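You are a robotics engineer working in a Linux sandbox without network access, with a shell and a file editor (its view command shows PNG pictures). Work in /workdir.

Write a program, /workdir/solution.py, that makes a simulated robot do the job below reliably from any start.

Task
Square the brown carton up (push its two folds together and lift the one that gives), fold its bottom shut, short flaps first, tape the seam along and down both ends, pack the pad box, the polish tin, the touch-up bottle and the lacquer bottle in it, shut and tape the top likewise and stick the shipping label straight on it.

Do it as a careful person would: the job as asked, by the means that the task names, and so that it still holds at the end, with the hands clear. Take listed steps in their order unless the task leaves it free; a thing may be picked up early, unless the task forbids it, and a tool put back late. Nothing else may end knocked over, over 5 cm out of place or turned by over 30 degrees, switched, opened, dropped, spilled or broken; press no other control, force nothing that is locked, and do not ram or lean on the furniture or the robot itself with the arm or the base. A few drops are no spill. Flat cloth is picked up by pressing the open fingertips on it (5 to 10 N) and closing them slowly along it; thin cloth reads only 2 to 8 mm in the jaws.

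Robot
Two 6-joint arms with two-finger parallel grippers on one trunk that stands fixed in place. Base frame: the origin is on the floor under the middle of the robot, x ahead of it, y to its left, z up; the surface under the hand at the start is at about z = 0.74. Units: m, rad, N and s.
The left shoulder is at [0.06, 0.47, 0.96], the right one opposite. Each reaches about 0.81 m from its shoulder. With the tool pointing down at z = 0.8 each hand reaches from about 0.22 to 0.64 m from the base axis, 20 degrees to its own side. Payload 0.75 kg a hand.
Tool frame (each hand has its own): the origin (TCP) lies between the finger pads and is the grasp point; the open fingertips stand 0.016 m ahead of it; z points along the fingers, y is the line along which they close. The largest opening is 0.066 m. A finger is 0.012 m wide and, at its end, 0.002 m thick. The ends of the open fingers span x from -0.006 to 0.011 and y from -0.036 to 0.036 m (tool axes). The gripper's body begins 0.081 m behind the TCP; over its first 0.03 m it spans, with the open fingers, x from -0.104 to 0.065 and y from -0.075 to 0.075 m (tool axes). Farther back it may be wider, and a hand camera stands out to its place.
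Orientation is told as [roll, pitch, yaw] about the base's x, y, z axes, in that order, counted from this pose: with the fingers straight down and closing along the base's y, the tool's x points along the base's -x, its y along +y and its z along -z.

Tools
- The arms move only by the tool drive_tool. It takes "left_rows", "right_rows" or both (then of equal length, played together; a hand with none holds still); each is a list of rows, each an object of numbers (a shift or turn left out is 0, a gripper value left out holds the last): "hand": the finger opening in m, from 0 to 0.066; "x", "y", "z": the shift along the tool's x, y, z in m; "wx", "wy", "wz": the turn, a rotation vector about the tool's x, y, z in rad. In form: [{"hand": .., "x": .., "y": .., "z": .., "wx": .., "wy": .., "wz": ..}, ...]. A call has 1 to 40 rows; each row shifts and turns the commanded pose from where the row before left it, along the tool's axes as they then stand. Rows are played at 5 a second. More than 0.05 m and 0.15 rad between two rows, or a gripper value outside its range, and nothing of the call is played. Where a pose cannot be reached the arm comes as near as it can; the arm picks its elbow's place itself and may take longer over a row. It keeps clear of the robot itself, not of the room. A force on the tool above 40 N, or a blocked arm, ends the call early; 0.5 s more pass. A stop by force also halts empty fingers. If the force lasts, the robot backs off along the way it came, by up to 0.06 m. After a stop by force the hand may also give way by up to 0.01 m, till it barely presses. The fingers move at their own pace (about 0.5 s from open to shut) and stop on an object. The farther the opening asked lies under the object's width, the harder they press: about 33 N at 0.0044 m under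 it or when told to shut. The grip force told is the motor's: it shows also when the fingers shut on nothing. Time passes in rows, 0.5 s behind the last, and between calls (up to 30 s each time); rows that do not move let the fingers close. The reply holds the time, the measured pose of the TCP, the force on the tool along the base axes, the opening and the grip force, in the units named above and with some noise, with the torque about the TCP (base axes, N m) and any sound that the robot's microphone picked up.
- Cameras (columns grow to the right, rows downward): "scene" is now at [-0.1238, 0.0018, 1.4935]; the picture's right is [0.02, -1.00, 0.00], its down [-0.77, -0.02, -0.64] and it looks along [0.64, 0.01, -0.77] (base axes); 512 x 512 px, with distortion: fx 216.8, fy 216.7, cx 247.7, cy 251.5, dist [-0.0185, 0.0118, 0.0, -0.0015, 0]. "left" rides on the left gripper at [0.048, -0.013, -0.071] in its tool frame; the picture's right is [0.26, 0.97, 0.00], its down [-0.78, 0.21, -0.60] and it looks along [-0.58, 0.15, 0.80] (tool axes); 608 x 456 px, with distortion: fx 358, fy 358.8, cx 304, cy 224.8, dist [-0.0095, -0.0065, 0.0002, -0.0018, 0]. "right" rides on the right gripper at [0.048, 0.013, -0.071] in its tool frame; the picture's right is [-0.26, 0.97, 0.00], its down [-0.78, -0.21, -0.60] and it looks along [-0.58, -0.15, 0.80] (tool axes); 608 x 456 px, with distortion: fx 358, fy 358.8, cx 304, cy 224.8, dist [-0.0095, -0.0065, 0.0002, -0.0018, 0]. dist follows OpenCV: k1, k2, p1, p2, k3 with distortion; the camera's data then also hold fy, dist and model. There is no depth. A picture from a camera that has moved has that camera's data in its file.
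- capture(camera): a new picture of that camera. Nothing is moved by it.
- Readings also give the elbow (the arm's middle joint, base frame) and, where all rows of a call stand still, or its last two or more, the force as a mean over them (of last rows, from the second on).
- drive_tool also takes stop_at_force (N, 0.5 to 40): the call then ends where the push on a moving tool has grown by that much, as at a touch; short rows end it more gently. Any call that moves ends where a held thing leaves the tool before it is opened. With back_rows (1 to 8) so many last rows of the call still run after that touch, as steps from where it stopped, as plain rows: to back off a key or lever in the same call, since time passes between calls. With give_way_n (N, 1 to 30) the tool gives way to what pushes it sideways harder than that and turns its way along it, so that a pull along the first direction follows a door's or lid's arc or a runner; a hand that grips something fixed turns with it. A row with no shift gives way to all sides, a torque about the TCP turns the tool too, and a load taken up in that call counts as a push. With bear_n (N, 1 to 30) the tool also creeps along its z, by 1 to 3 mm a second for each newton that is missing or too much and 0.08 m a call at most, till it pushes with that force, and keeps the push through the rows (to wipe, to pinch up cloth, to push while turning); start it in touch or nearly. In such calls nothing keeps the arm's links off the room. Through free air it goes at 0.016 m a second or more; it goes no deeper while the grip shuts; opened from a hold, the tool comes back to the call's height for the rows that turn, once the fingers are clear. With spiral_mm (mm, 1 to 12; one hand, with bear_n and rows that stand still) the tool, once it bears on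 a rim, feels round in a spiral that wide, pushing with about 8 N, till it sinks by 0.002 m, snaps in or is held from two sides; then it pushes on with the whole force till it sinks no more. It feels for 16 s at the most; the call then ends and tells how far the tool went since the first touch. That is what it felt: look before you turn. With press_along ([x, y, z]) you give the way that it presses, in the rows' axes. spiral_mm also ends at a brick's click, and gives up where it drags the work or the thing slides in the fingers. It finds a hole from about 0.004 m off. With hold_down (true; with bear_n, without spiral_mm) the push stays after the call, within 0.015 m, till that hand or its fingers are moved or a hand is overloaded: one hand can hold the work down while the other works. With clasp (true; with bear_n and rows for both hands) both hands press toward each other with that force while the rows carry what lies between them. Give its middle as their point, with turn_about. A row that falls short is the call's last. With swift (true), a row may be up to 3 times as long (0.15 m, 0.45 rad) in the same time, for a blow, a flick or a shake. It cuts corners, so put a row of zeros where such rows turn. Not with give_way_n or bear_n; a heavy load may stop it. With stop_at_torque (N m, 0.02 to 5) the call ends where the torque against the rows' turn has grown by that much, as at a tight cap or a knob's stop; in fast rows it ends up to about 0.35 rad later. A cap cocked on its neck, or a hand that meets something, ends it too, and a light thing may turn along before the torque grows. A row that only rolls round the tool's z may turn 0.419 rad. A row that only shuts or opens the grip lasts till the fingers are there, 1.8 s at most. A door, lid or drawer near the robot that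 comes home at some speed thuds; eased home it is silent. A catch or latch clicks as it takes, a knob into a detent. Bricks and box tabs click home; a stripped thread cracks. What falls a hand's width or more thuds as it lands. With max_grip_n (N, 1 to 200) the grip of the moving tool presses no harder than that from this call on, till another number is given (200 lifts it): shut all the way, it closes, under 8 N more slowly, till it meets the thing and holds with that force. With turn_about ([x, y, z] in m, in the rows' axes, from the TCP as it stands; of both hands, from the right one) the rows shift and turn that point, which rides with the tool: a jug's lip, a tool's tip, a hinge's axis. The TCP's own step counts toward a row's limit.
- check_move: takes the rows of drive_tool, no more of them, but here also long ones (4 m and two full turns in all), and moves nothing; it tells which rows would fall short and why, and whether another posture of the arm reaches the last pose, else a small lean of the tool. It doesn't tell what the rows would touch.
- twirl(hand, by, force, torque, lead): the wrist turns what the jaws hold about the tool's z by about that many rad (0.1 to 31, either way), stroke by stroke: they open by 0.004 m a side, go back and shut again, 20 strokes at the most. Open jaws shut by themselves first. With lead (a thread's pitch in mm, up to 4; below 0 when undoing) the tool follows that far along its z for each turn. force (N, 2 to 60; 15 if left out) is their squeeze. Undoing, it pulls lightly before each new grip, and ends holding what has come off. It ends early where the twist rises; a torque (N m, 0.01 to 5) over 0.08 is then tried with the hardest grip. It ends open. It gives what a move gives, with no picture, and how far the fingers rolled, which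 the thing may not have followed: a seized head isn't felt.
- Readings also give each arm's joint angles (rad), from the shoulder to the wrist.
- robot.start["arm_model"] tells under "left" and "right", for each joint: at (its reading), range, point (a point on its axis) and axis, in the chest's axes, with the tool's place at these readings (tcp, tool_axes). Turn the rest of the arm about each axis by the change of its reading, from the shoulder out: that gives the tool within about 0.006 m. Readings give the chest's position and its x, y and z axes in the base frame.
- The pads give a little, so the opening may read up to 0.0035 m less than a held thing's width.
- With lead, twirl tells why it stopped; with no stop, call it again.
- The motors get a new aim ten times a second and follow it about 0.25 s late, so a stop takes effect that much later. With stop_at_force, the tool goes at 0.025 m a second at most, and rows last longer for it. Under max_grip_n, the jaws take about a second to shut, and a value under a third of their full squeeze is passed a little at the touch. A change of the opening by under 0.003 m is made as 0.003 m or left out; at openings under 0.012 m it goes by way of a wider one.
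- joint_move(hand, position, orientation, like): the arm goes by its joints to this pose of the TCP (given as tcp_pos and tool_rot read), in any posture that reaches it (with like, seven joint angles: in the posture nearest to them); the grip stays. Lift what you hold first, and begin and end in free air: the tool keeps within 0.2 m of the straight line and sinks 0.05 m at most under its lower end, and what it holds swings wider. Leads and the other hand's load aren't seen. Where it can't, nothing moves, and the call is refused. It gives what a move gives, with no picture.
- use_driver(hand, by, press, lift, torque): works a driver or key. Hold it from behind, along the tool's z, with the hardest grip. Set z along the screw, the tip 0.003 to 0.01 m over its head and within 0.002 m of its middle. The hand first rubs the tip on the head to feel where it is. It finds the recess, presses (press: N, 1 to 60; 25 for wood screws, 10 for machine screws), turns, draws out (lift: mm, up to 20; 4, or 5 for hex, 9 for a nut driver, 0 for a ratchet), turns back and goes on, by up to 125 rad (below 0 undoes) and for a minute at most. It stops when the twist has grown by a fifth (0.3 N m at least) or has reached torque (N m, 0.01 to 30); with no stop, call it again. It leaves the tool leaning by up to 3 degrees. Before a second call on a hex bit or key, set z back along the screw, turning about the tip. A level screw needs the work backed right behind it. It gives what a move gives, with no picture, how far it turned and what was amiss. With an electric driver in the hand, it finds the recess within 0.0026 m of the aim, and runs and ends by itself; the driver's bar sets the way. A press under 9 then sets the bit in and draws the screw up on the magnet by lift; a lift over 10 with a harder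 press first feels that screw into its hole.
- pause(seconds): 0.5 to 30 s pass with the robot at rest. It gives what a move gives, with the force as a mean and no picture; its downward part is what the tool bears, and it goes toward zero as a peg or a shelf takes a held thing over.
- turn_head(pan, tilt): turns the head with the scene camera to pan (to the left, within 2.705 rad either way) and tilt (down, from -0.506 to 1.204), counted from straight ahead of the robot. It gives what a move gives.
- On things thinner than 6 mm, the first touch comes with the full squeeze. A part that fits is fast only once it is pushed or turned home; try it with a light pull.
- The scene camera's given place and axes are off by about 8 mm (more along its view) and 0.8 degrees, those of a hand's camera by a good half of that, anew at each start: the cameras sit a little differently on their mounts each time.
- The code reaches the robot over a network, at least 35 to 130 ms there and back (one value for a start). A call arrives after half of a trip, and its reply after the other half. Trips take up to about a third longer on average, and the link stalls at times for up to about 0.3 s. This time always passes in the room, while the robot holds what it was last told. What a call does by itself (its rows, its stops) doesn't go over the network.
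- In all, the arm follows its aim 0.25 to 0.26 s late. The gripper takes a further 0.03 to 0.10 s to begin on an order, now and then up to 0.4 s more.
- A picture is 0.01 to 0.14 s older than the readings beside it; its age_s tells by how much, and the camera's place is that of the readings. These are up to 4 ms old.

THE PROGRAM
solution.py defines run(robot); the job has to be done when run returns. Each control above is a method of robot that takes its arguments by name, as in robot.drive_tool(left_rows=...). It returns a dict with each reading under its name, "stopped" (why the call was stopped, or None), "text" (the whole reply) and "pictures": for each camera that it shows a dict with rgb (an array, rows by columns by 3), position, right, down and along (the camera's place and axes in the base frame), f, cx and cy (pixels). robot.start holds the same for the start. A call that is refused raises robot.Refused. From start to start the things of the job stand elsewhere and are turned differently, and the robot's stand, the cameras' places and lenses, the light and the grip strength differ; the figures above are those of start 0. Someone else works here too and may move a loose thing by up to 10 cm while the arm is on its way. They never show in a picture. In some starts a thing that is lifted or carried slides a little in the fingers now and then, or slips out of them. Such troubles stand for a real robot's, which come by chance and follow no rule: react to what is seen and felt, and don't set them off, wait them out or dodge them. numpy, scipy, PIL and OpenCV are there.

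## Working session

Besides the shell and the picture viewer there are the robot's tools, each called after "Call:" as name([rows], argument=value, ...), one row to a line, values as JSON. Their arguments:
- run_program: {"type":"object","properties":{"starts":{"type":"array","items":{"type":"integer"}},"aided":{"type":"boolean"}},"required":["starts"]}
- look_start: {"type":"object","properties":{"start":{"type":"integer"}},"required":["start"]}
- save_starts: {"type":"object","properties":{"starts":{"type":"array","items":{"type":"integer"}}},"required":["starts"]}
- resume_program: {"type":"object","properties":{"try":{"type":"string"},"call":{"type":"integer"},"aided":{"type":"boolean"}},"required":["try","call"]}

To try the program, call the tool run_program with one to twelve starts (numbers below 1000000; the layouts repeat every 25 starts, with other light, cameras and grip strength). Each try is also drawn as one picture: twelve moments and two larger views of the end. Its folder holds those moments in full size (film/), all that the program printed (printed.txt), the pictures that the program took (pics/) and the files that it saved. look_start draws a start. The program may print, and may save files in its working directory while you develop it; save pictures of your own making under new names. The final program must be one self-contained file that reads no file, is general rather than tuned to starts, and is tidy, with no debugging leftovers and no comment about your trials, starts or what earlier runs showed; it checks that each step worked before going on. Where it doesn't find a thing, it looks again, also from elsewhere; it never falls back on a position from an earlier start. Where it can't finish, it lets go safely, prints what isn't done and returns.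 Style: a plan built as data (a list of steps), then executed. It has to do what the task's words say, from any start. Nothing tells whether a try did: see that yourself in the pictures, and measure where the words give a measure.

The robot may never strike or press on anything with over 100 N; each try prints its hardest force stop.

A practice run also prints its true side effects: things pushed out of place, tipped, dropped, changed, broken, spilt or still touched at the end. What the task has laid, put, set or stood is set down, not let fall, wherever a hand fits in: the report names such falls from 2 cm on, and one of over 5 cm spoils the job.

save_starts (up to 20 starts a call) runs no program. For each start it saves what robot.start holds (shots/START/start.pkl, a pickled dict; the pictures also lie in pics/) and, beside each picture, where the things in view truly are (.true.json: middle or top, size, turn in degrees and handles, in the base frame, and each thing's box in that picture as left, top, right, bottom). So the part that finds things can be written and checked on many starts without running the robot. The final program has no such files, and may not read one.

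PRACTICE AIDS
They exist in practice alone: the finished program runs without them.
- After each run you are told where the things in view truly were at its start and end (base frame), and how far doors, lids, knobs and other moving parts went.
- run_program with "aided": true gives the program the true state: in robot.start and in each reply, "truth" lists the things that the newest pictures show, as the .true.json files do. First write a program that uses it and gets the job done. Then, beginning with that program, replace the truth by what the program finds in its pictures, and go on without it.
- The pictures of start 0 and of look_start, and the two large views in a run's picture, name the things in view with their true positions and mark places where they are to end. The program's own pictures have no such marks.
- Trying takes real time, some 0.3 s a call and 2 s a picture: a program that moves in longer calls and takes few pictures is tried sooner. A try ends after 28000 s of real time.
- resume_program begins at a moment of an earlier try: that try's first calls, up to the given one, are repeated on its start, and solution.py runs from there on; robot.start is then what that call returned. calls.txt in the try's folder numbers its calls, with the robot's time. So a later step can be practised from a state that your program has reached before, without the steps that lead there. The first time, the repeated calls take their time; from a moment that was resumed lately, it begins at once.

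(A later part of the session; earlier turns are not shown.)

```bash
cd /workdir && cat src/a_base.py src/b_drive.py
```

```text
"""Makes up a flat carton, tapes it, packs it and labels it, with two arms and three cameras.

Lengths are in metres and forces in newtons. Joint angles are in radians, all other angles in degrees.
"""
import itertools
import math
from collections import namedtuple

import cv2
import numpy as np
from scipy.ndimage import map_coordinates
from scipy.optimize import least_squares
from scipy.spatial.transform import Rotation

SIDES = ('left', 'right')
INWARD = {'left': -1.0, 'right': 1.0}       # the way along y from each arm to the robot's middle
TABLE, DECK = 0.74, 0.83                    # the heights of the table and of the robot's deck
WIDE = 0.066                                # the fingers' largest opening
ZERO = np.zeros(3)
UP = np.array([0.0, 0.0, 1.0])


class Failure(Exception):
    """A step did not do what it was meant to."""


class Stopped(Failure):
    """The robot ended a move early."""


def require(condition, complaint):
    if not condition:
        raise Failure(complaint)


# ---------------------------------------------------------------- geometry

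def vec(*values):
    return np.array(values, float)


def norm(v):
    return float(np.linalg.norm(v))


def unit(v):
    return np.asarray(v, float) / norm(v)


def sin(degrees):
    return math.sin(math.radians(degrees))


def cos(degrees):
    return math.cos(math.radians(degrees))


def heading(azimuth):
    return vec(cos(azimuth), sin(azimuth), 0)


def azimuth_of(v):
    return math.degrees(math.atan2(v[1], v[0]))


def wrap(degrees, period=360):
    return (degrees + period / 2) % period - period / 2


def rot_y(radians):
    c, s = math.cos(radians), math.sin(radians)
    return np.array([[c, 0, s], [0, 1, 0], [-s, 0, c]])


def rot_z(radians):
    c, s = math.cos(radians), math.sin(radians)
    return np.array([[c, -s, 0], [s, c, 0], [0, 0, 1]])


def yawed(degrees):
    return rot_z(math.radians(degrees))


def turn(rotation_vector):
    return cv2.Rodrigues(np.asarray(rotation_vector, float))[0]


def turn_about(axis, degrees):
    return turn(unit(axis) * math.radians(degrees))


def turn_between(first, second):
    """The rotation vector from one set of axes to another, in the first."""
    return Rotation.from_matrix(first.T @ second).as_rotvec()


def axes_from(z, x):
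    z = unit(z)
    x = unit(x - z * np.dot(x, z))
    return np.c_[x, np.cross(z, x), z]


def leaning(toward, lean):
    """Tool axes with the fingers down and pointing `lean` degrees toward a level direction.

    The bulky side of the hand (its -x) faces that direction too.
    """
    return axes_from(toward * sin(lean) - UP * cos(lean), -toward * cos(lean) - UP * sin(lean))


class Frame(namedtuple('Frame', 'p R')):
    """A place and three axes."""

    def at(self, *local):
        return self.p + self.R @ vec(*local)

    def place(self, points):
        return self.p + np.asarray(points, float) @ self.R.T

    def local(self, points):
        return (np.asarray(points, float) - self.p) @ self.R

    def __mul__(self, other):
        return Frame(self.place(other.p), self.R @ other.R)

    @property
    def inverse(self):
        return Frame(self.local(ZERO), self.R.T)

    @property
    def yaw(self):
        return azimuth_of(self.R[:, 0])


def level(x, y, z, yaw):
    return Frame(vec(x, y, z), yawed(yaw))


Block = namedtuple('Block', 'frame half')


def block(frame, xs, ys, zs):
    """The block that spans these ranges along a frame's axes."""
    span = np.array([xs, ys, zs], float)
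    return Block(Frame(frame.place(span.mean(1)), frame.R), np.abs(span[:, 1] - span[:, 0]) / 2)


# ---------------------------------------------------------------- the arms' build

BASE = Frame(ZERO, np.eye(3))
HAND_DOWN = np.diag([-1.0, 1.0, -1.0])
SHOULDER = {'left': vec(0.06, 0.47, 0.96), 'right': vec(0.06, -0.47, 0.96)}
UPPER_ARM, ELBOW_OFFSET, FOREARM, HAND = math.hypot(0.3, 0.06), math.atan2(0.06, 0.3), 0.3, 0.1997
JOINT_LOW = vec(-3.054, -1.815, 0.3, -3.054, -1.8326, -3.054)     # the elbow is kept a little bent
JOINT_HIGH = vec(3.054, 1.2217, 3.1067, 3.054, 2.199, 3.054)
TIP = 0.016                                                     # the fingertips, ahead of the TCP
TIP_BACK, TIP_MIDDLE, TIP_FRONT = -0.005, 0.001, 0.008          # and their span along the tool's x

# How far a joint stays behind its aim: by friction, under the arm's weight, and under a torque.
FRICTION = vec(0.0022, 0.003, 0.006, 0.0035, 0.004, 0.0025)
FRICTION_BY_LOAD = vec(0, 0.0017, 0, 0, 0, 0)
SAG = vec(0, 0.0031, 0.0026, 0.011, 0, 0)
STIFFNESS = vec(70, 420, 360, 60, 70, 12)

Posture = namedtuple('Posture', 'tool elbow wrist pivots axes')


def posture(side, q):
    sign, shoulder = INWARD[side], SHOULDER[side]
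    base = rot_z(sign * q[0])
    elbow = shoulder + base @ rot_y(q[1] + ELBOW_OFFSET)[:, 2] * UPPER_ARM
    forearm = base @ rot_y(q[1] + q[2]) @ rot_z(sign * q[3])
    wrist = elbow + forearm[:, 2] * FOREARM
    R = forearm @ rot_y(q[4]) @ rot_z(sign * q[5])
    axes = np.array([sign * UP, base[:, 1], base[:, 1], sign * forearm[:, 2], forearm[:, 1], sign * R[:, 2]])
    pivots = np.array([shoulder, shoulder, elbow, wrist, wrist, wrist])
    return Posture(Frame(wrist + R[:, 2] * HAND, R), elbow, wrist, pivots, axes)


def joint_choices(side, tool):
    """The joint angles that put the tool there: with the wrist bent either way, or none if it is too far."""
    sign = INWARD[side]
    reach = tool.p - tool.R[:, 2] * HAND - SHOULDER[side]
    bend = (reach @ reach - UPPER_ARM ** 2 - FOREARM ** 2) / (2 * UPPER_ARM * FOREARM)
    if abs(bend) > 1:
        return []
    bend = math.acos(bend)
    swing = math.atan2(reach[1], reach[0])
    slope = math.atan2(math.hypot(*reach[:2]), reach[2])
    slope -= math.atan2(FOREARM * math.sin(bend), UPPER_ARM + FOREARM * math.cos(bend))
    M = (rot_z(swing) @ rot_y(slope + bend)).T @ tool.R
    arm = sign * swing, slope - ELBOW_OFFSET, bend + ELBOW_OFFSET
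    return [vec(*arm, sign * math.atan2(way * M[1, 2], way * M[0, 2]), way * math.acos(np.clip(M[2, 2], -1, 1)),
                sign * math.atan2(way * M[2, 1], -way * M[2, 0])) for way in (1, -1)]


def joints_near(side, tool, q):
    return min(joint_choices(side, tool), key=lambda choice: np.abs(choice - q).max(), default=None)


def leeway(q):
    """How far the joints are from their ends; below zero where they cannot be set so."""
    return -1.0 if q is None else float(min((q - JOINT_LOW).min(), (JOINT_HIGH - q).min()))


def trace(side, tools, q):
    """The joint angles for a run of tool poses, going on from q; None where the arm cannot follow."""
    track = []
    for tool in tools:
        before, q = q, joints_near(side, tool, q)
        if leeway(q) <= 0 or np.abs(q - before).max() > 1.2:
            return None
        track.append(q)
    return track


def best_start(side, tools):
    """The joint angles to begin a run of tool poses with, and the least leeway that the run then has."""
    best, best_score, best_leeway = None, -math.inf, -1.0
    for q in joint_choices(side, tools[0]):
        track = trace(side, tools, q)
        if track:
            least = min(map(leeway, track))
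            score = min(least, 0.25) - 0.02 * abs(q[3])
            if score > best_score:
                best, best_score, best_leeway = q, score, least
    return best, best_leeway


def joint_torques(arm_posture, point, force):
    return (np.cross(point - arm_posture.pivots, force) * arm_posture.axes).sum(1)


def weight_torques(arm_posture):
    tool, elbow, wrist, pivots, _ = arm_posture
    links = ((0.8, pivots[0] + (elbow - pivots[0]) * 0.68), (0.32, elbow + (wrist - elbow) * 0.35),
             (0.41, elbow + (wrist - elbow) * 0.8), (0.12, tool.at(0, 0, -0.155)), (0.6, tool.at(-0.015, 0, -0.095)))
    return sum(joint_torques(arm_posture, middle, -9.81 * mass * UP) * (np.arange(6) <= last)
               for last, (mass, middle) in enumerate(links, 1))


def hand_balls(opening):
    """Balls (x, y, z, radius, in tool axes) that fill out the fingers, the gripper and its cameras."""
    finger = ((0.001, 0.002, 0.008, 0.008), (0.003, 0.005, -0.01, 0.012),
              (0.003, 0.01, -0.035, 0.018), (-0.002, 0.014, -0.065, 0.026))
    balls = [(x, way * (opening / 2 + y), z, radius) for way in (-1, 1) for x, y, z, radius in finger]
    balls += [(0, y, -0.099, 0.026) for y in (-0.056, -0.019, 0.019, 0.056)]
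    balls += [(0.046, 0, -0.08, 0.026), (-0.08, 0, -0.106, 0.033), (-0.045, 0, -0.135, 0.03),
              (0, 0, -0.135, 0.04), (0, 0, -0.17, 0.038), (0, 0, -0.2, 0.042)]
    return np.array(balls)


def arm_balls(side, q, on_hand):
    """The balls of a whole arm in the base frame; `on_hand` are those that ride with the tool."""
    tool, elbow, wrist, _, _ = posture(side, q)
    shares = np.linspace(0.16, 1, 6)[:, None]
    links = np.r_[wrist + (elbow - wrist) * shares, elbow + (SHOULDER[side] - elbow) * shares[:3]]
    return np.r_[np.c_[tool.place(on_hand[:, :3]), on_hand[:, 3]], np.c_[links, np.full(len(links), 0.045)]]


def gaps_to_blocks(balls, blocks):
    """For each block, how far the nearest ball is from it."""
    middles, axes, halves = (np.array(part) for part in zip(*((b.frame.p, b.frame.R, b.half) for b in blocks)))
    over = np.abs((balls[None, :, :3] - middles[:, None]) @ axes) - halves[:, None]
    return (np.linalg.norm(np.maximum(over, 0), axis=2) + np.minimum(over.max(2), 0) - balls[:, 3]).min(1)


def gap_between(first, second):
    apart = np.linalg.norm(first[:, None, :3] - second[None, :, :3], axis=2)
    return (apart - first[:, None, 3] - second[None, :, 3]).min()


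# ---------------------------------------------------------------- moving the arms

# Where the tool is to be, how its fingers stand (None: as they are) and what it is to push with.
Way = namedtuple('Way', 'p R opening force', defaults=(None, ZERO))

# What a hand holds: the balls that fill it out, its mass and middle, and the point that it works with.
Load = namedtuple('Load', 'balls mass middle point', defaults=(0.0, ZERO, ZERO))
EMPTY = Load(np.zeros((0, 4)))

FIXTURES = [block(BASE, (0, 2), (-2, 2), (TABLE - 0.1, TABLE)),         # the table
            block(BASE, (-0.4, 0.19), (-0.62, 0.62), (0.79, DECK)),     # the robot's deck
            block(BASE, (-0.1, 0.16), (0.37, 0.57), (DECK, 0.92)),      # the arms' feet
            block(BASE, (-0.1, 0.16), (-0.57, -0.37), (DECK, 0.92)),
            block(BASE, (-0.3, -0.06), (-0.08, 0.08), (DECK, 1.6))]     # the head's post
CLEARANCE = 0.025


def fingertips_at(point, R, corner=TIP_MIDDLE, opening=None, force=ZERO):
    return Way(point - R @ vec(corner, 0, TIP), R, opening, force)


def raised(way, height):
    return way._replace(p=way.p + UP * height)


def rows_between(first, second, step):
    """How many rows the move from one way to another takes."""
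    return max(norm(second.p - first.p) / step, norm(turn_between(first.R, second.R)) / min(0.12, 8 * step))


def ways_through(side, pose, keys):
    return [pose(side, *key) for a, b in zip(keys, keys[1:]) for key in np.linspace(a, b, 13)]


class Arm:
    """One arm: where it is meant to be, and the aim that gets its soft, misread joints there."""

    def __init__(self, side, reply):
        self.side = side
        self.offset = np.zeros(6)       # true joint angles less those read
        self.mount = np.zeros(6)        # the camera's turn and shift on the hand
        self.load = EMPTY
        self.opening = WIDE
        self.restart(reply)

    def restart(self, reply):
        """Takes the arm as it stands; its aim is no longer known exactly."""
        self.aim = self.read_tool(reply)
        self.q = self.true_joints(reply)
        self.slack = np.zeros(6)        # which way each joint last moved
        self.trim = np.zeros(6)
        self.force = ZERO
        self.aim_known = False

    def read_tool(self, reply):
        R = Rotation.from_euler('xyz', reply[self.side + '_tool_rot']).as_matrix() @ HAND_DOWN
        return Frame(vec(*reply[self.side + '_tcp_pos']), R)

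    def read_joints(self, reply):
        rough = np.delete(vec(*reply[self.side + '_joint angles']), 2)
        fine = joints_near(self.side, self.read_tool(reply), rough)
        return fine if fine is not None and np.abs(fine - rough).max() < 0.05 else rough

    def true_joints(self, reply):
        return self.read_joints(reply) + self.offset

    @property
    def way(self):
        return Way(*posture(self.side, self.q).tool)

    def balls(self, q=None, opening=None):
        on_hand = np.r_[hand_balls(self.opening if opening is None else opening), self.load.balls]
        return arm_balls(self.side, self.q if q is None else q, on_hand)

    def advance(self, q, force):
        """Goes on to the next joint angles and returns the aim for them."""
        now = posture(self.side, q)
        weight = weight_torques(now)
        friction = FRICTION + FRICTION_BY_LOAD * np.abs(weight)
        self.slack = np.clip(self.slack + 2 * (q - self.q) / friction, -1, 1)
        self.q, self.force = q, force
        torque = joint_torques(now, now.tool.place(self.load.point), force)
        torque += joint_torques(now, now.tool.place(self.load.middle), 9.81 * self.load.mass * UP)
        lead = self.slack * friction - SAG * weight + torque / STIFFNESS + self.trim
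        self.aim = posture(self.side, q - self.offset + lead).tool
        return self.aim


class Body:
    """Both arms, moved in true coordinates and round the things on the table."""

    def __init__(self, robot):
        self.robot = robot
        self.reply = robot.start
        self.arms = {side: Arm(side, self.reply) for side in SIDES}
        self.things = {}                # name: the blocks that it takes up
        self.sounds = []
        self.random = np.random.default_rng(0)

    # readings

    def tool(self, side):
        return posture(side, self.arms[side].true_joints(self.reply)).tool

    def miss(self, side):
        """From where the tool is meant to be to where it is."""
        return self.tool(side).p - self.arms[side].way.p

    def opening(self, side):
        return self.reply[side + '_opening']

    def take(self, reply):
        self.reply = reply
        for line in reply['text'].splitlines():
            if line.startswith('heard:'):
                self.sounds += [sound.strip() for sound in line[6:].split(',')]
        if reply['stopped'] or 'out of reach' in reply['text']:
            for arm in self.arms.values():
                arm.restart(reply)
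            raise Stopped(reply['stopped'] or 'a hand fell short')

    # moves that are given row by row

    def play(self, tracks, **options):
        """Plays, for each side, a list of (joint angles, opening, force)."""
        length = max(len(track) for track in tracks.values())
        rows = {side: [] for side in tracks}
        for i in range(length):
            steps = {}
            for side, track in tracks.items():
                arm, (q, opening, force) = self.arms[side], track[min(i, len(track) - 1)]
                before = arm.aim
                after = arm.advance(q, force)
                steps[side] = before.R, after.p - before.p, turn_between(before.R, after.R), opening
            parts = 1 + int(max(max(norm(shift) / 0.048, norm(spin) / 0.145) for _, shift, spin, _ in steps.values()))
            for side, (R, shift, spin, opening) in steps.items():
                for part in range(parts):
                    values = np.r_[shift @ R @ turn(spin * part / parts), spin] / parts
                    rows[side].append(dict(zip(('x', 'y', 'z', 'wx', 'wy', 'wz'), values.tolist())))
                    if opening is not None:
                        rows[side][-1]['hand'] = self.arms[side].opening = float(opening)
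        for first in range(0, len(rows[side]), 40):
            self.take(self.robot.drive_tool(**{s + '_rows': r[first:first + 40] for s, r in rows.items()}, **options))

    def follow(self, ways, **options):
        """Plays, for each side, a list of ways, one a row."""
        tracks = {}
        for side, track in ways.items():
            joints = trace(side, track, self.arms[side].q)
            require(joints, f'the {side} hand cannot reach')
            tracks[side] = [(q, way.opening, way.force) for q, way in zip(joints, track)]
        self.play(tracks, **options)

    def sweep(self, sides, pose, keys, step=0.008):
        """Moves through `pose(side, *key)` as its numbers run evenly from key to key."""
        keys = [vec(*key) for key in keys]
        between, joints = [], {side: [self.arms[side].q] for side in sides}
        for first, last in zip(keys, keys[1:]):
            count = 1
            for side in sides:
                ways = [pose(side, *key) for key in np.linspace(first, last, 13)]
                joints[side] = trace(side, ways, joints[side][-1])
                require(joints[side], f'the {side} hand cannot reach')
                count = max(count, sum(rows_between(a, b, step) for a, b in zip(ways, ways[1:])),
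                            norm(ways[-1].force - ways[0].force) / 2.5,
                            12 * np.abs(np.diff(joints[side], axis=0)).max() / 0.2)
            between += list(np.linspace(first, last, math.ceil(count - 0.01) + 1)[1:])
        self.follow({side: [pose(side, *key) for key in between] for side in sides})

    def glide(self, goals, step=0.02, **options):
        """Moves each side's tool in a straight line to its way."""
        starts = {side: self.arms[side].way._replace(force=self.arms[side].force) for side in goals}
        count = max(max(rows_between(starts[s], goals[s], step), norm(goals[s].force - starts[s].force) / 4, 1)
                    for s in goals)
        shares = np.linspace(0, 1, math.ceil(count - 0.01) + 1)[1:]
        self.follow({side: [Way(a.p + (b.p - a.p) * k, a.R @ turn(turn_between(a.R, b.R) * k), b.opening,
                                a.force + (b.force - a.force) * k) for k in shares]
                     for side, a, b in ((s, starts[s], goals[s]) for s in goals)}, **options)

    def shift(self, side, by, step=0.02):
        way = self.arms[side].way
        self.glide({side: way._replace(p=way.p + by)}, step)

    def grip(self, side, opening, **options):
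        arm = self.arms[side]
        self.play({side: [(arm.q, opening, arm.force)] * 4}, **options)

    def wait(self, seconds):
        self.take(self.robot.pause(seconds=seconds))

    def settle(self, *sides):
        """Works off what the joints still lack; for hands in free air."""
        for _ in range(2):
            tracks = {}
            for side in sides:
                arm = self.arms[side]
                lack = arm.q - arm.true_joints(self.reply)
                if norm(self.miss(side)) > 0.0012 or np.abs(lack).max() > 0.012:
                    arm.trim = np.clip(arm.trim + lack, -0.02, 0.02)
                    arm.slack = np.where(np.abs(lack) > 0.002, np.sign(lack), arm.slack)
                    tracks[side] = [(arm.q, None, arm.force)] * 2
            if not tracks:
                return
            self.play(tracks)

    # moves through free air

    def blocks(self, ignore=()):
        return FIXTURES + [b for name, blocks in self.things.items() if name not in ignore for b in blocks]

    def room(self, side, q, opening=None, ignore=()):
        """The gaps from an arm, set so, to all blocks and to the other arm."""
        balls = self.arms[side].balls(q, opening)
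        other = self.arms['right' if side == 'left' else 'left']
        return np.r_[gaps_to_blocks(balls, self.blocks(ignore)), gap_between(balls, other.balls())]

    def route(self, side, goal, opening):
        """Joint angles to pass through on a free way to `goal`."""
        start = self.arms[side].q
        ends = [(self.room(side, q, opening), posture(side, q).tool.p) for q in (start, goal)]

        def is_free(a, b):
            for q in np.linspace(a, b, 3 + int(np.abs(b - a).max() / 0.04))[1:-1]:
                place = posture(side, q).tool.p
                needed = np.minimum(*(gaps + 0.15 * norm(place - end) for gaps, end in ends)) - 0.004
                if (self.room(side, q, opening) < np.minimum(needed, CLEARANCE)).any():
                    return False
            return True

        def nearby(q, spread):
            tool = posture(side, q).tool
            moved = tool.p + UP * self.random.uniform(0, 0.2) - tool.R[:, 2] * self.random.uniform(0, 0.06)
            found = joints_near(side, Frame(moved + self.random.normal(0, spread, 3), tool.R), q)
            usable = leeway(found) > 0.03 and np.abs(found - q).max() < 1.5
            return found if usable else np.clip(q + self.random.normal(0, 4 * spread, 6), JOINT_LOW, JOINT_HIGH)

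        if is_free(start, goal):
            return [goal]
        for spread in np.linspace(0.005, 0.15, 400):
            path = [start, nearby(start, spread), nearby((start + goal) / 2, spread), nearby(goal, spread), goal]
            if all(is_free(a, b) for a, b in zip(path, path[1:])):
                for i in (2, 1, 1):
                    if i + 1 < len(path) and is_free(path[i - 1], path[i + 1]):
                        del path[i]
                return path[1:]
        raise Failure(f'no free way for the {side} arm')

    def anchor(self, side):
        """Gives the arm an aim in absolute terms, so that rows count from a known pose again."""
        arm = self.arms[side]
        arm.trim = np.zeros(6)
        aim = arm.advance(arm.q, ZERO)
        orientation = Rotation.from_matrix(aim.R @ HAND_DOWN).as_euler('xyz')
        self.take(self.robot.joint_move(hand=side, position=aim.p.tolist(), orientation=orientation.tolist(),
                                        like=np.insert(arm.q - arm.offset, 2, 0).tolist()))
        arm.aim_known = True

    def track_to(self, side, ways, step):
        arm, way = self.arms[side], ways[0]
        goal, _ = best_start(side, ways)
        require(goal is not None, f'the {side} hand cannot reach')
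        path = [arm.q] + self.route(side, goal, max(arm.opening, way.opening or 0))
        track = []
        for a, b in zip(path, path[1:]):
            tools = [posture(side, q).tool for q in np.linspace(a, b, 11)]
            count = max(10 * max(rows_between(u, v, step) for u, v in zip(tools, tools[1:])), np.abs(b - a).max() / 0.15)
            track += [(q, way.opening, ZERO) for q in np.linspace(a, b, 2 + int(count))[1:]]
        return track

    def travel(self, goals, step=0.035):
        """Takes each side's tool through free air to the first of its ways, in a posture that suits them all."""
        for side in goals:
            if not self.arms[side].aim_known:
                self.anchor(side)
            self.arms[side].trim = np.zeros(6)
        tracks = {side: self.track_to(side, ways, step) for side, ways in goals.items()}
        if len(tracks) == 2:
            pairs = ([self.arms[s].balls(t[min(i, len(t) - 1)][0], WIDE) for s, t in tracks.items()]
                     for i in range(max(map(len, tracks.values()))))
            gaps = [gap_between(*pair) for pair in pairs]
            if min(gaps) < min(CLEARANCE, gaps[0] - 0.004, gaps[-1] - 0.004):
                for side, ways in goals.items():
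                    self.travel({side: ways}, step)
                return
        self.play(tracks)

    def approach(self, sides, pose, *runs):
        """Travels to where these runs of keys begin."""
        keys = [key for run in runs for key in run]
        self.travel({side: ways_through(side, pose, keys) for side in sides})

    def rest(self, *sides):
        """Takes hands up and to their own side, out of the other's and the head's way."""
        self.travel({side: [Way(vec(0.3, -0.42 * INWARD[side], 1.06), HAND_DOWN)] for side in sides})
```

```bash
cd /workdir && cat src/c_see.py dev/hook.py dev/exp.py mk.sh
```

```text
# ---------------------------------------------------------------- pictures

def ramp(values, low, high):
    return np.clip((values - low) / (high - low), 0, 1)


def camera_frame(picture):
    u, _, v = np.linalg.svd(np.c_[picture['right'], picture['down'], picture['along']])
    return Frame(vec(*picture['position']), u @ v)


def nudged(frame, change):
    """A frame turned by the first three numbers and shifted by the last three, in its own axes."""
    return frame * Frame(change[3:], turn(change[:3]))


class View:
    """One picture, with the camera's true place and the parts of it that the robot hides."""

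    def __init__(self, eyes, camera, picture):
        self.camera = camera
        self.focus, self.centre = vec(picture['f'], picture['fy']), vec(picture['cx'], picture['cy'])
        self.distortion = vec(*picture['dist'])
        self.given = camera_frame(picture)
        if camera in SIDES:
            arm = eyes.body.arms[camera]
            self.mount = eyes.mounts[camera]
            self.q = joints_near(camera, self.given * self.mount.inverse, arm.read_joints(eyes.body.reply))
        self.frame = self.frame_with(eyes.errors[camera])
        self.read_colours(picture['rgb'])
        self.hidden = self.robot_mask(eyes.body)
        self.maps = {}

    def frame_with(self, errors):
        """The camera's place, given its mount's six errors and, on a hand, the six joints'."""
        if self.camera not in SIDES:
            return nudged(self.given, errors)
        return nudged(posture(self.camera, self.q + errors[6:]).tool * self.mount, errors[:6])

    def project(self, points, frame=None):
        local = (frame or self.frame).local(points)
        x, y = np.clip(local[:, :2] / np.maximum(local[:, 2:], 1e-3), -3, 3).T
        k1, k2, p1, p2, _ = self.distortion
        r = np.minimum(x * x + y * y, 2.5)
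        gain = 1 + k1 * r + k2 * r * r
        return np.c_[x * gain + 2 * p1 * x * y + p2 * (r + 2 * x * x),
                     y * gain + 2 * p2 * x * y + p1 * (r + 2 * y * y)] * self.focus + self.centre

    def rays(self, pixels):
        """Unit vectors in the camera's axes."""
        lens = np.c_[np.r_[np.diag(self.focus), [(0, 0)]], np.r_[self.centre, 1]]
        flat = cv2.undistortPoints(np.reshape(pixels, (-1, 1, 2)).astype(float), lens, self.distortion)[:, 0]
        rays = np.c_[flat, np.ones(len(flat))]
        return rays / np.linalg.norm(rays, axis=1, keepdims=True)

    def on_level(self, pixels, z):
        rays = self.rays(pixels) @ self.frame.R.T
        return self.frame.p + rays * (z - self.frame.p[2]) / np.minimum(rays[:, 2:], -1e-3)

    def read_colours(self, rgb):
        """Takes out the colour cast, going by the many grey things in view."""
        rgb = cv2.GaussianBlur(rgb.astype(np.float32), (0, 0), 0.6)
        some = rgb[::4, ::4].reshape(-1, 3)
        grey = some[(some.min(1) > 0.72 * some.max(1)) & (some.min(1) > 25) & (some.max(1) < 245)]
        rgb /= np.median(grey / grey.mean(1, keepdims=True), axis=0).astype(np.float32)
        self.hue, saturation, self.value = cv2.split(cv2.cvtColor(rgb, cv2.COLOR_RGB2HSV))
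        self.saturation = saturation * self.value / (self.value + 10)
        self.size = self.hue.shape[::-1]

    def robot_mask(self, body):
        columns, rows = np.meshgrid(*(np.arange(1.5, count, 4) for count in self.size))
        pixels = np.c_[columns.ravel(), rows.ravel()]
        deck = FIXTURES[1]
        hidden = (np.abs(deck.frame.local(self.on_level(pixels, DECK))) <= deck.half + 0.002)[:, :2].all(1)
        rays = self.rays(pixels)
        for side, arm in body.arms.items():
            on_hand = hand_balls(body.opening(side))
            balls = arm_balls(side, arm.true_joints(body.reply), on_hand)
            if side == self.camera:
                balls = np.delete(balls, slice(8, len(on_hand)), axis=0)
            middles = self.frame.local(balls[:, :3])
            touch = np.sqrt(np.maximum((middles ** 2).sum(1) - (1.1 * balls[:, 3]) ** 2, 1e-6))
            hidden |= (rays @ middles.T > touch).any(1)
        return cv2.resize(hidden.reshape(rows.shape).astype(np.uint8), self.size, interpolation=cv2.INTER_NEAREST) > 0


class Eyes:
    """The three cameras, and where to hold the hands so that theirs see a thing."""

    def __init__(self, body):
        self.body = body
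        self.errors = {'scene': np.zeros(6), 'left': np.zeros(12), 'right': np.zeros(12)}
        self.mounts = {side: arm.read_tool(body.reply).inverse * camera_frame(body.reply['pictures'][side])
                       for side, arm in body.arms.items()}

    def snap(self, camera):
        return View(self, camera, self.body.robot.capture(camera=camera)['pictures'][camera])

    def stance(self, side, target, direction, distance):
        """Joint angles from which the camera sees `target` past the fingertips, with a chance roll; or None."""
        body, mount = self.body, self.mounts[side]
        sight = Frame(mount.p, axes_from(mount.R[:, 2] + 0.4 * UP, mount.R[:, 0]))
        tool = Frame(target - unit(direction) * distance, axes_from(direction, body.random.normal(size=3))) * sight.inverse
        q, least = best_start(side, [tool])
        usable = least > 0.12 and abs(q[3]) < 1.7 and abs(q[4]) > 0.2 and body.room(side, q, WIDE).min() > 0.035
        return q if usable else None

    def go(self, stances):
        self.body.travel({side: [Way(*posture(side, q).tool, None if self.body.arms[side].load.balls.size else WIDE)]
                          for side, q in stances.items()})

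    def near_stance(self, side, target, direction, distance):
        """A stance that looks about that way, and is not far to go to."""
        arm, found = self.body.arms[side], []
        for spread in np.linspace(0.01, 0.5, 1200):
            q = self.stance(side, target, unit(direction) + self.body.random.normal(0, spread, 3),
                            distance * (1 + self.body.random.uniform(0, 1.5 * spread)))
            if q is not None:
                found.append((np.abs(q - arm.q).max() + abs(q[5]) + 8 * spread, q))
            if len(found) == 12:
                break
        require(found, f'the {side} camera cannot be brought to bear')
        return min(found, key=lambda option: option[0])[1]

    def peer(self, side, target, direction, distance):
        self.go({side: self.near_stance(side, target, direction, distance)})
        return self.snap(side)

    def circle(self, side, target, count):
        """Pictures of one place from postures that differ as much as they can."""
        random = self.body.random
        options = [q for _ in range(2500) if (q := self.stance(
            side, target, heading(random.uniform(0, 360)) * random.uniform(0, 1) - UP, random.uniform(0.26, 0.38)))
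            is not None and q[4] > 0 and abs(q[5]) < 2.4]
        require(len(options) > count, f'the {side} camera cannot be brought to bear')
        options, chosen = np.array(options), [self.body.arms[side].q]
        for _ in range(count):
            apart = np.linalg.norm((options[:, None] - chosen) * (2, 2, 2, 1, 1.5, 0.6), axis=2).min(1)
            chosen.append(options[apart.argmax()])
        views, q, chosen = [], chosen[0], chosen[1:]
        while chosen:
            q = chosen.pop(int(np.abs(np.array(chosen) - q).max(1).argmin()))
            self.go({side: q})
            views.append(self.snap(side))
        return views


LENGTH, WIDTH, HEIGHT, FLAP, CARD = 0.2, 0.14, 0.101, 0.07, 0.003
Good = namedtuple('Good', 'name length width height grip_height grip_width')
GOODS = (Good('pad box', 0.07, 0.042, 0.028, 0.019, 0.042),
         Good('polish tin', 0.052, 0.052, 0.026, 0.017, 0.052),
         Good('touch-up bottle', 0.03, 0.03, 0.074, 0.054, 0.03),
         Good('lacquer bottle', 0.03, 0.03, 0.074, 0.054, 0.03))
# ======== dev only
import pickle, glob, time, traceback
np.set_printoptions(suppress=True, linewidth=200, precision=4)
class Proxy:
    def __init__(s, robot, n=0):
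        s._r = robot; s.start = robot.start; s.Refused = robot.Refused; s.n = n; s.truth = robot.start.get('truth'); s.ncap = 0; s.last = robot.start; s.tag = ''
    def __getattr__(s, name):
        if name.startswith('_'): raise AttributeError(name)
        f = getattr(s._r, name)
        def call(**k):
            r = f(**k); s.n += 1
            if r.get('truth'): s.truth = r['truth']
            if name == 'capture':
                c = k['camera']; pickle.dump(dict(cam=c, tag=s.tag, n=s.n, pic=r['pictures'][c], rep={a: v for a, v in s.last.items() if a not in ('pictures', 'text', 'truth')}, truth=r.get('truth')), open('cap%03d.pkl' % s.ncap, 'wb')); s.ncap += 1
            else:
                s.last = r
                for l in r['text'].split('\n'):
                    if l and not l.startswith(('left_', 'right_', 'time:', 'chest ', 'head pan', 'left joints allow', 'right joints allow', 'stops so far', 'truth')): print('   >', s.n, l[:160])
            return r
        return call
def truths(job): return {x['name'].replace('brown carton', 'c').replace(' ', '_'): x for x in job.body.robot.truth or []}
def tt(job, tag='', more=(), cam='scene'):
    r = job.body.robot; r.tag = tag
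    if cam: r.capture(camera=cam)
    t = truths(job); o = []
    for n, x in t.items():
        if 'now' in x and (abs(x['now']) > 1.5 or 'wall' in n) and 'back_wall' not in n: o.append('%s=%d' % (''.join(w[0] for w in n.replace('back', 'k').split('_')[1:3]), x['now']))
    o.sort()
    if 'c_inside' in t: o.append('in %s y%d' % (t['c_inside']['top'], t['c_inside']['yaw']))
    for n in ('c',) + tuple(more):
        if n in t: x = t[n]; o.append('%s %s y%d t%d' % (n, x['centre'], x['yaw'], x['tilt']))
    print('  T#%d' % r.n, tag, ' '.join(o), '| miss', *[np.round(job.body.miss(s) * 1000).astype(int) for s in SIDES])
def true_box(job, z, near):
    t = truths(job); c = t['c']; yaw = near + wrap(c['yaw'] - near, 180); n = heading(yaw + 90)
    k = next(x for m, x in t.items() if m.startswith('c_') and 'centre' in x and 'front' not in m)
    p = vec(*c['centre']) + n * 0.0715 * np.sign((vec(*k['centre']) - c['centre']) @ n)
    if 'c_left_wall' in t and 'c_right_wall' in t: p = (vec(*t['c_left_wall']['centre']) + t['c_right_wall']['centre']) / 2
    return level(p[0], p[1], z, yaw)
def save(job, name):
    r = job.body.robot; job.body.robot = None; rep = job.body.reply; job.body.reply = {k: v for k, v in rep.items() if k != 'pictures'}
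    open('state%04d.pkl' % r.n, 'wb').write(dumps(job))
    job.body.robot = r; job.body.reply = rep; print('== saved at call', r.n, 't=%d' % rep.get('time', 0), name)
import io
class P_(pickle.Pickler):
    def persistent_id(s, o):
        if (isinstance(o, type) or callable(o)) and getattr(o, '__name__', None) in globals() and globals()[o.__name__] is o: return o.__name__
class U_(pickle.Unpickler):
    def persistent_load(s, n): return globals()[n]
def dumps(o): f = io.BytesIO(); P_(f).dump(o); return f.getvalue()
def load(robot, run, call):
    job = U_(open(glob.glob('/workdir/runs/%03d_start*/state%04d.pkl' % (run, call) if isinstance(run, int) else '/workdir/runs/%s/state%04d.pkl' % (run, call))[0], 'rb')).load()
    job.body.robot = Proxy(robot, call); return job
DQ1 = {'left': [-0.2, -0.1, 0.5, 0.2, -0.9, -3.2], 'right': [1.0, 0.1, -0.3, -2.9, -0.2, -1.5]}
def look_way(side, target, direction, dist, right):
    s = -INWARD[side]; cam = Frame(vec(0.048, -0.013 * s, -0.071), axes_from(vec(-0.58, 0.15 * s, 0.80), vec(0.26 * s, 0.97, 0)))
    d = unit(direction); return Way(*(Frame(np.asarray(target) - d * dist, axes_from(d, vec(*right))) * cam.inverse))
JOB = [None]; LOG = [True]; CAM = ['scene']
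def _wrap(name):
    f = getattr(Body, name)
    def g(self, *a, **k):
        r = f(self, *a, **k)
        if LOG[0] and JOB[0] is not None:
            import sys
            tt(JOB[0], sys._getframe(1).f_code.co_name + (' ' + ','.join('%.3g' % v for v in a[2][-1]) if name == 'sweep' else ' wait') + ' ' + ''.join(x[0] for x in self.sounds[-9:]), getattr(JOB[0], 'cur', ()), CAM[0])
        return r
    setattr(Body, name, g)
_wrap('sweep'); _wrap('wait')
def true_thing(job, name):
    t = truths(job).get(name.replace(' ', '_'))
    if t is None:
        job.body.rest(*SIDES); job.body.robot.capture(camera='scene'); t = truths(job)[name.replace(' ', '_')]
    return t
def true_good(job, g): t = true_thing(job, g.name); note_good(job, g, level(*t['centre'][:2], t['foot_top_z'][0], t['yaw']))
def true_flat(job, angle=2): t = true_thing(job, 'c'); lay_carton(job, level(*t['centre'][:2], TABLE, t['yaw'] + 90), angle)
def true_gun(job): t = true_thing(job, 'red tape gun'); note_gun(job, level(*t['centre'], t['yaw']) * level(.1415, -.0505, 0, 0))
_route = Body.route
def route(self, side, goal, opening):
    names = ['table', 'deck', 'foot', 'foot', 'post'] + [n for n, bs in self.things.items() for _ in bs] + ['arm']
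    for w, q in (('start', self.arms[side].q), ('goal', goal)):
        g = self.room(side, q, opening)
        if g.min() < 0: print('  ! route', side, w, names[g.argmin()], round(g.min(), 3))
    return _route(self, side, goal, opening)
Body.route = route
class J: pass
def true_grasp(job):
    job.body.robot.capture(camera='scene'); t = truths(job)['red_tape_gun']; tool = job.body.tool('left')
    def res(v):
        g = tool * gun_grasp(v[0], v[1], v[2], v[3]).inverse
        return np.r_[(g.at(-.1415, .0505, 0) - t['centre']) / .001, wrap(g.yaw - t['yaw']) * norm(g.R[:2, 0]), np.degrees(np.arccos(g.R[2, 2])) - t['tilt']]
    f = least_squares(res, [-.193, .033, -.007, 52], x_scale=[.001, .001, .001, 1]); print('grasp', f.x, f.fun); return gun_grasp(*f.x)
def any_look(job, side, target, direction, dist):
    b = job.body; best = None; rng = np.random.default_rng(1)
    for i in range(600):
        d = unit(unit(direction) + rng.normal(0, .3 * i / 600 + .01, 3)); w = look_way(side, target, d, dist * (1 + rng.uniform(0, i / 1000)), rng.normal(0, 1, 3))
        q, lw = best_start(side, [w])
        if lw > .1 and b.room(side, q).min() > .03: return w
def see(job, z, near, **k):
    tt(job, 'see'); stand_box(job, true_box(job, z, near), **k); print('box', job.box.p, job.box.yaw)
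def true_label(job): t = true_thing(job, 'shipping label'); note_label(job, level(*t['centre'], t['yaw'] + 90))
def run(robot):
    robot = Proxy(robot); job = J(); b = job.body = Body(robot); e = job.eyes = Eyes(b)
    b.things['low'] = [block(BASE, (0.1, 1), (-1, 1), (TABLE, 0.82))]
    robot.turn_head(pan=0, tilt=0.9); b.rest(*SIDES); robot.tag = 'first'; e.snap('scene'); t = truths(job); t0 = time.process_time()
    c = t['c']; mid = level(*c['centre'], c['yaw']).at(.07, 0, 0)
    for side in SIDES:
        robot.tag = 'cal'; e.circle(side, mid, 12); b.rest(side)
    robot.tag = 'second'; e.snap('scene')
    for n in ['red tape gun', 'shipping label'] + [g.name for g in GOODS]:
        x = t.get(n.replace(' ', '_'))
        if not x: print('no', n); continue
        p = vec(*x['centre']); side = 'left' if p[1] > 0 else 'right'; robot.tag = n
        out = unit((p - SHOULDER[side]) * (1, 1, 0))
        for a in (-35, 35):
            try: e.peer(side, p, yawed(a) @ out * .7 - UP, .24)
            except Failure as f: print(n, f)
        b.rest(side)
    print('cpu', time.process_time() - t0)
#!/bin/sh
cd /workdir
if [ "$1" = final ]; then cat src/*.py > solution.py; else cat src/*.py dev/hook.py dev/exp.py > solution.py; fi
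python -m py_compile solution.py && echo built
```

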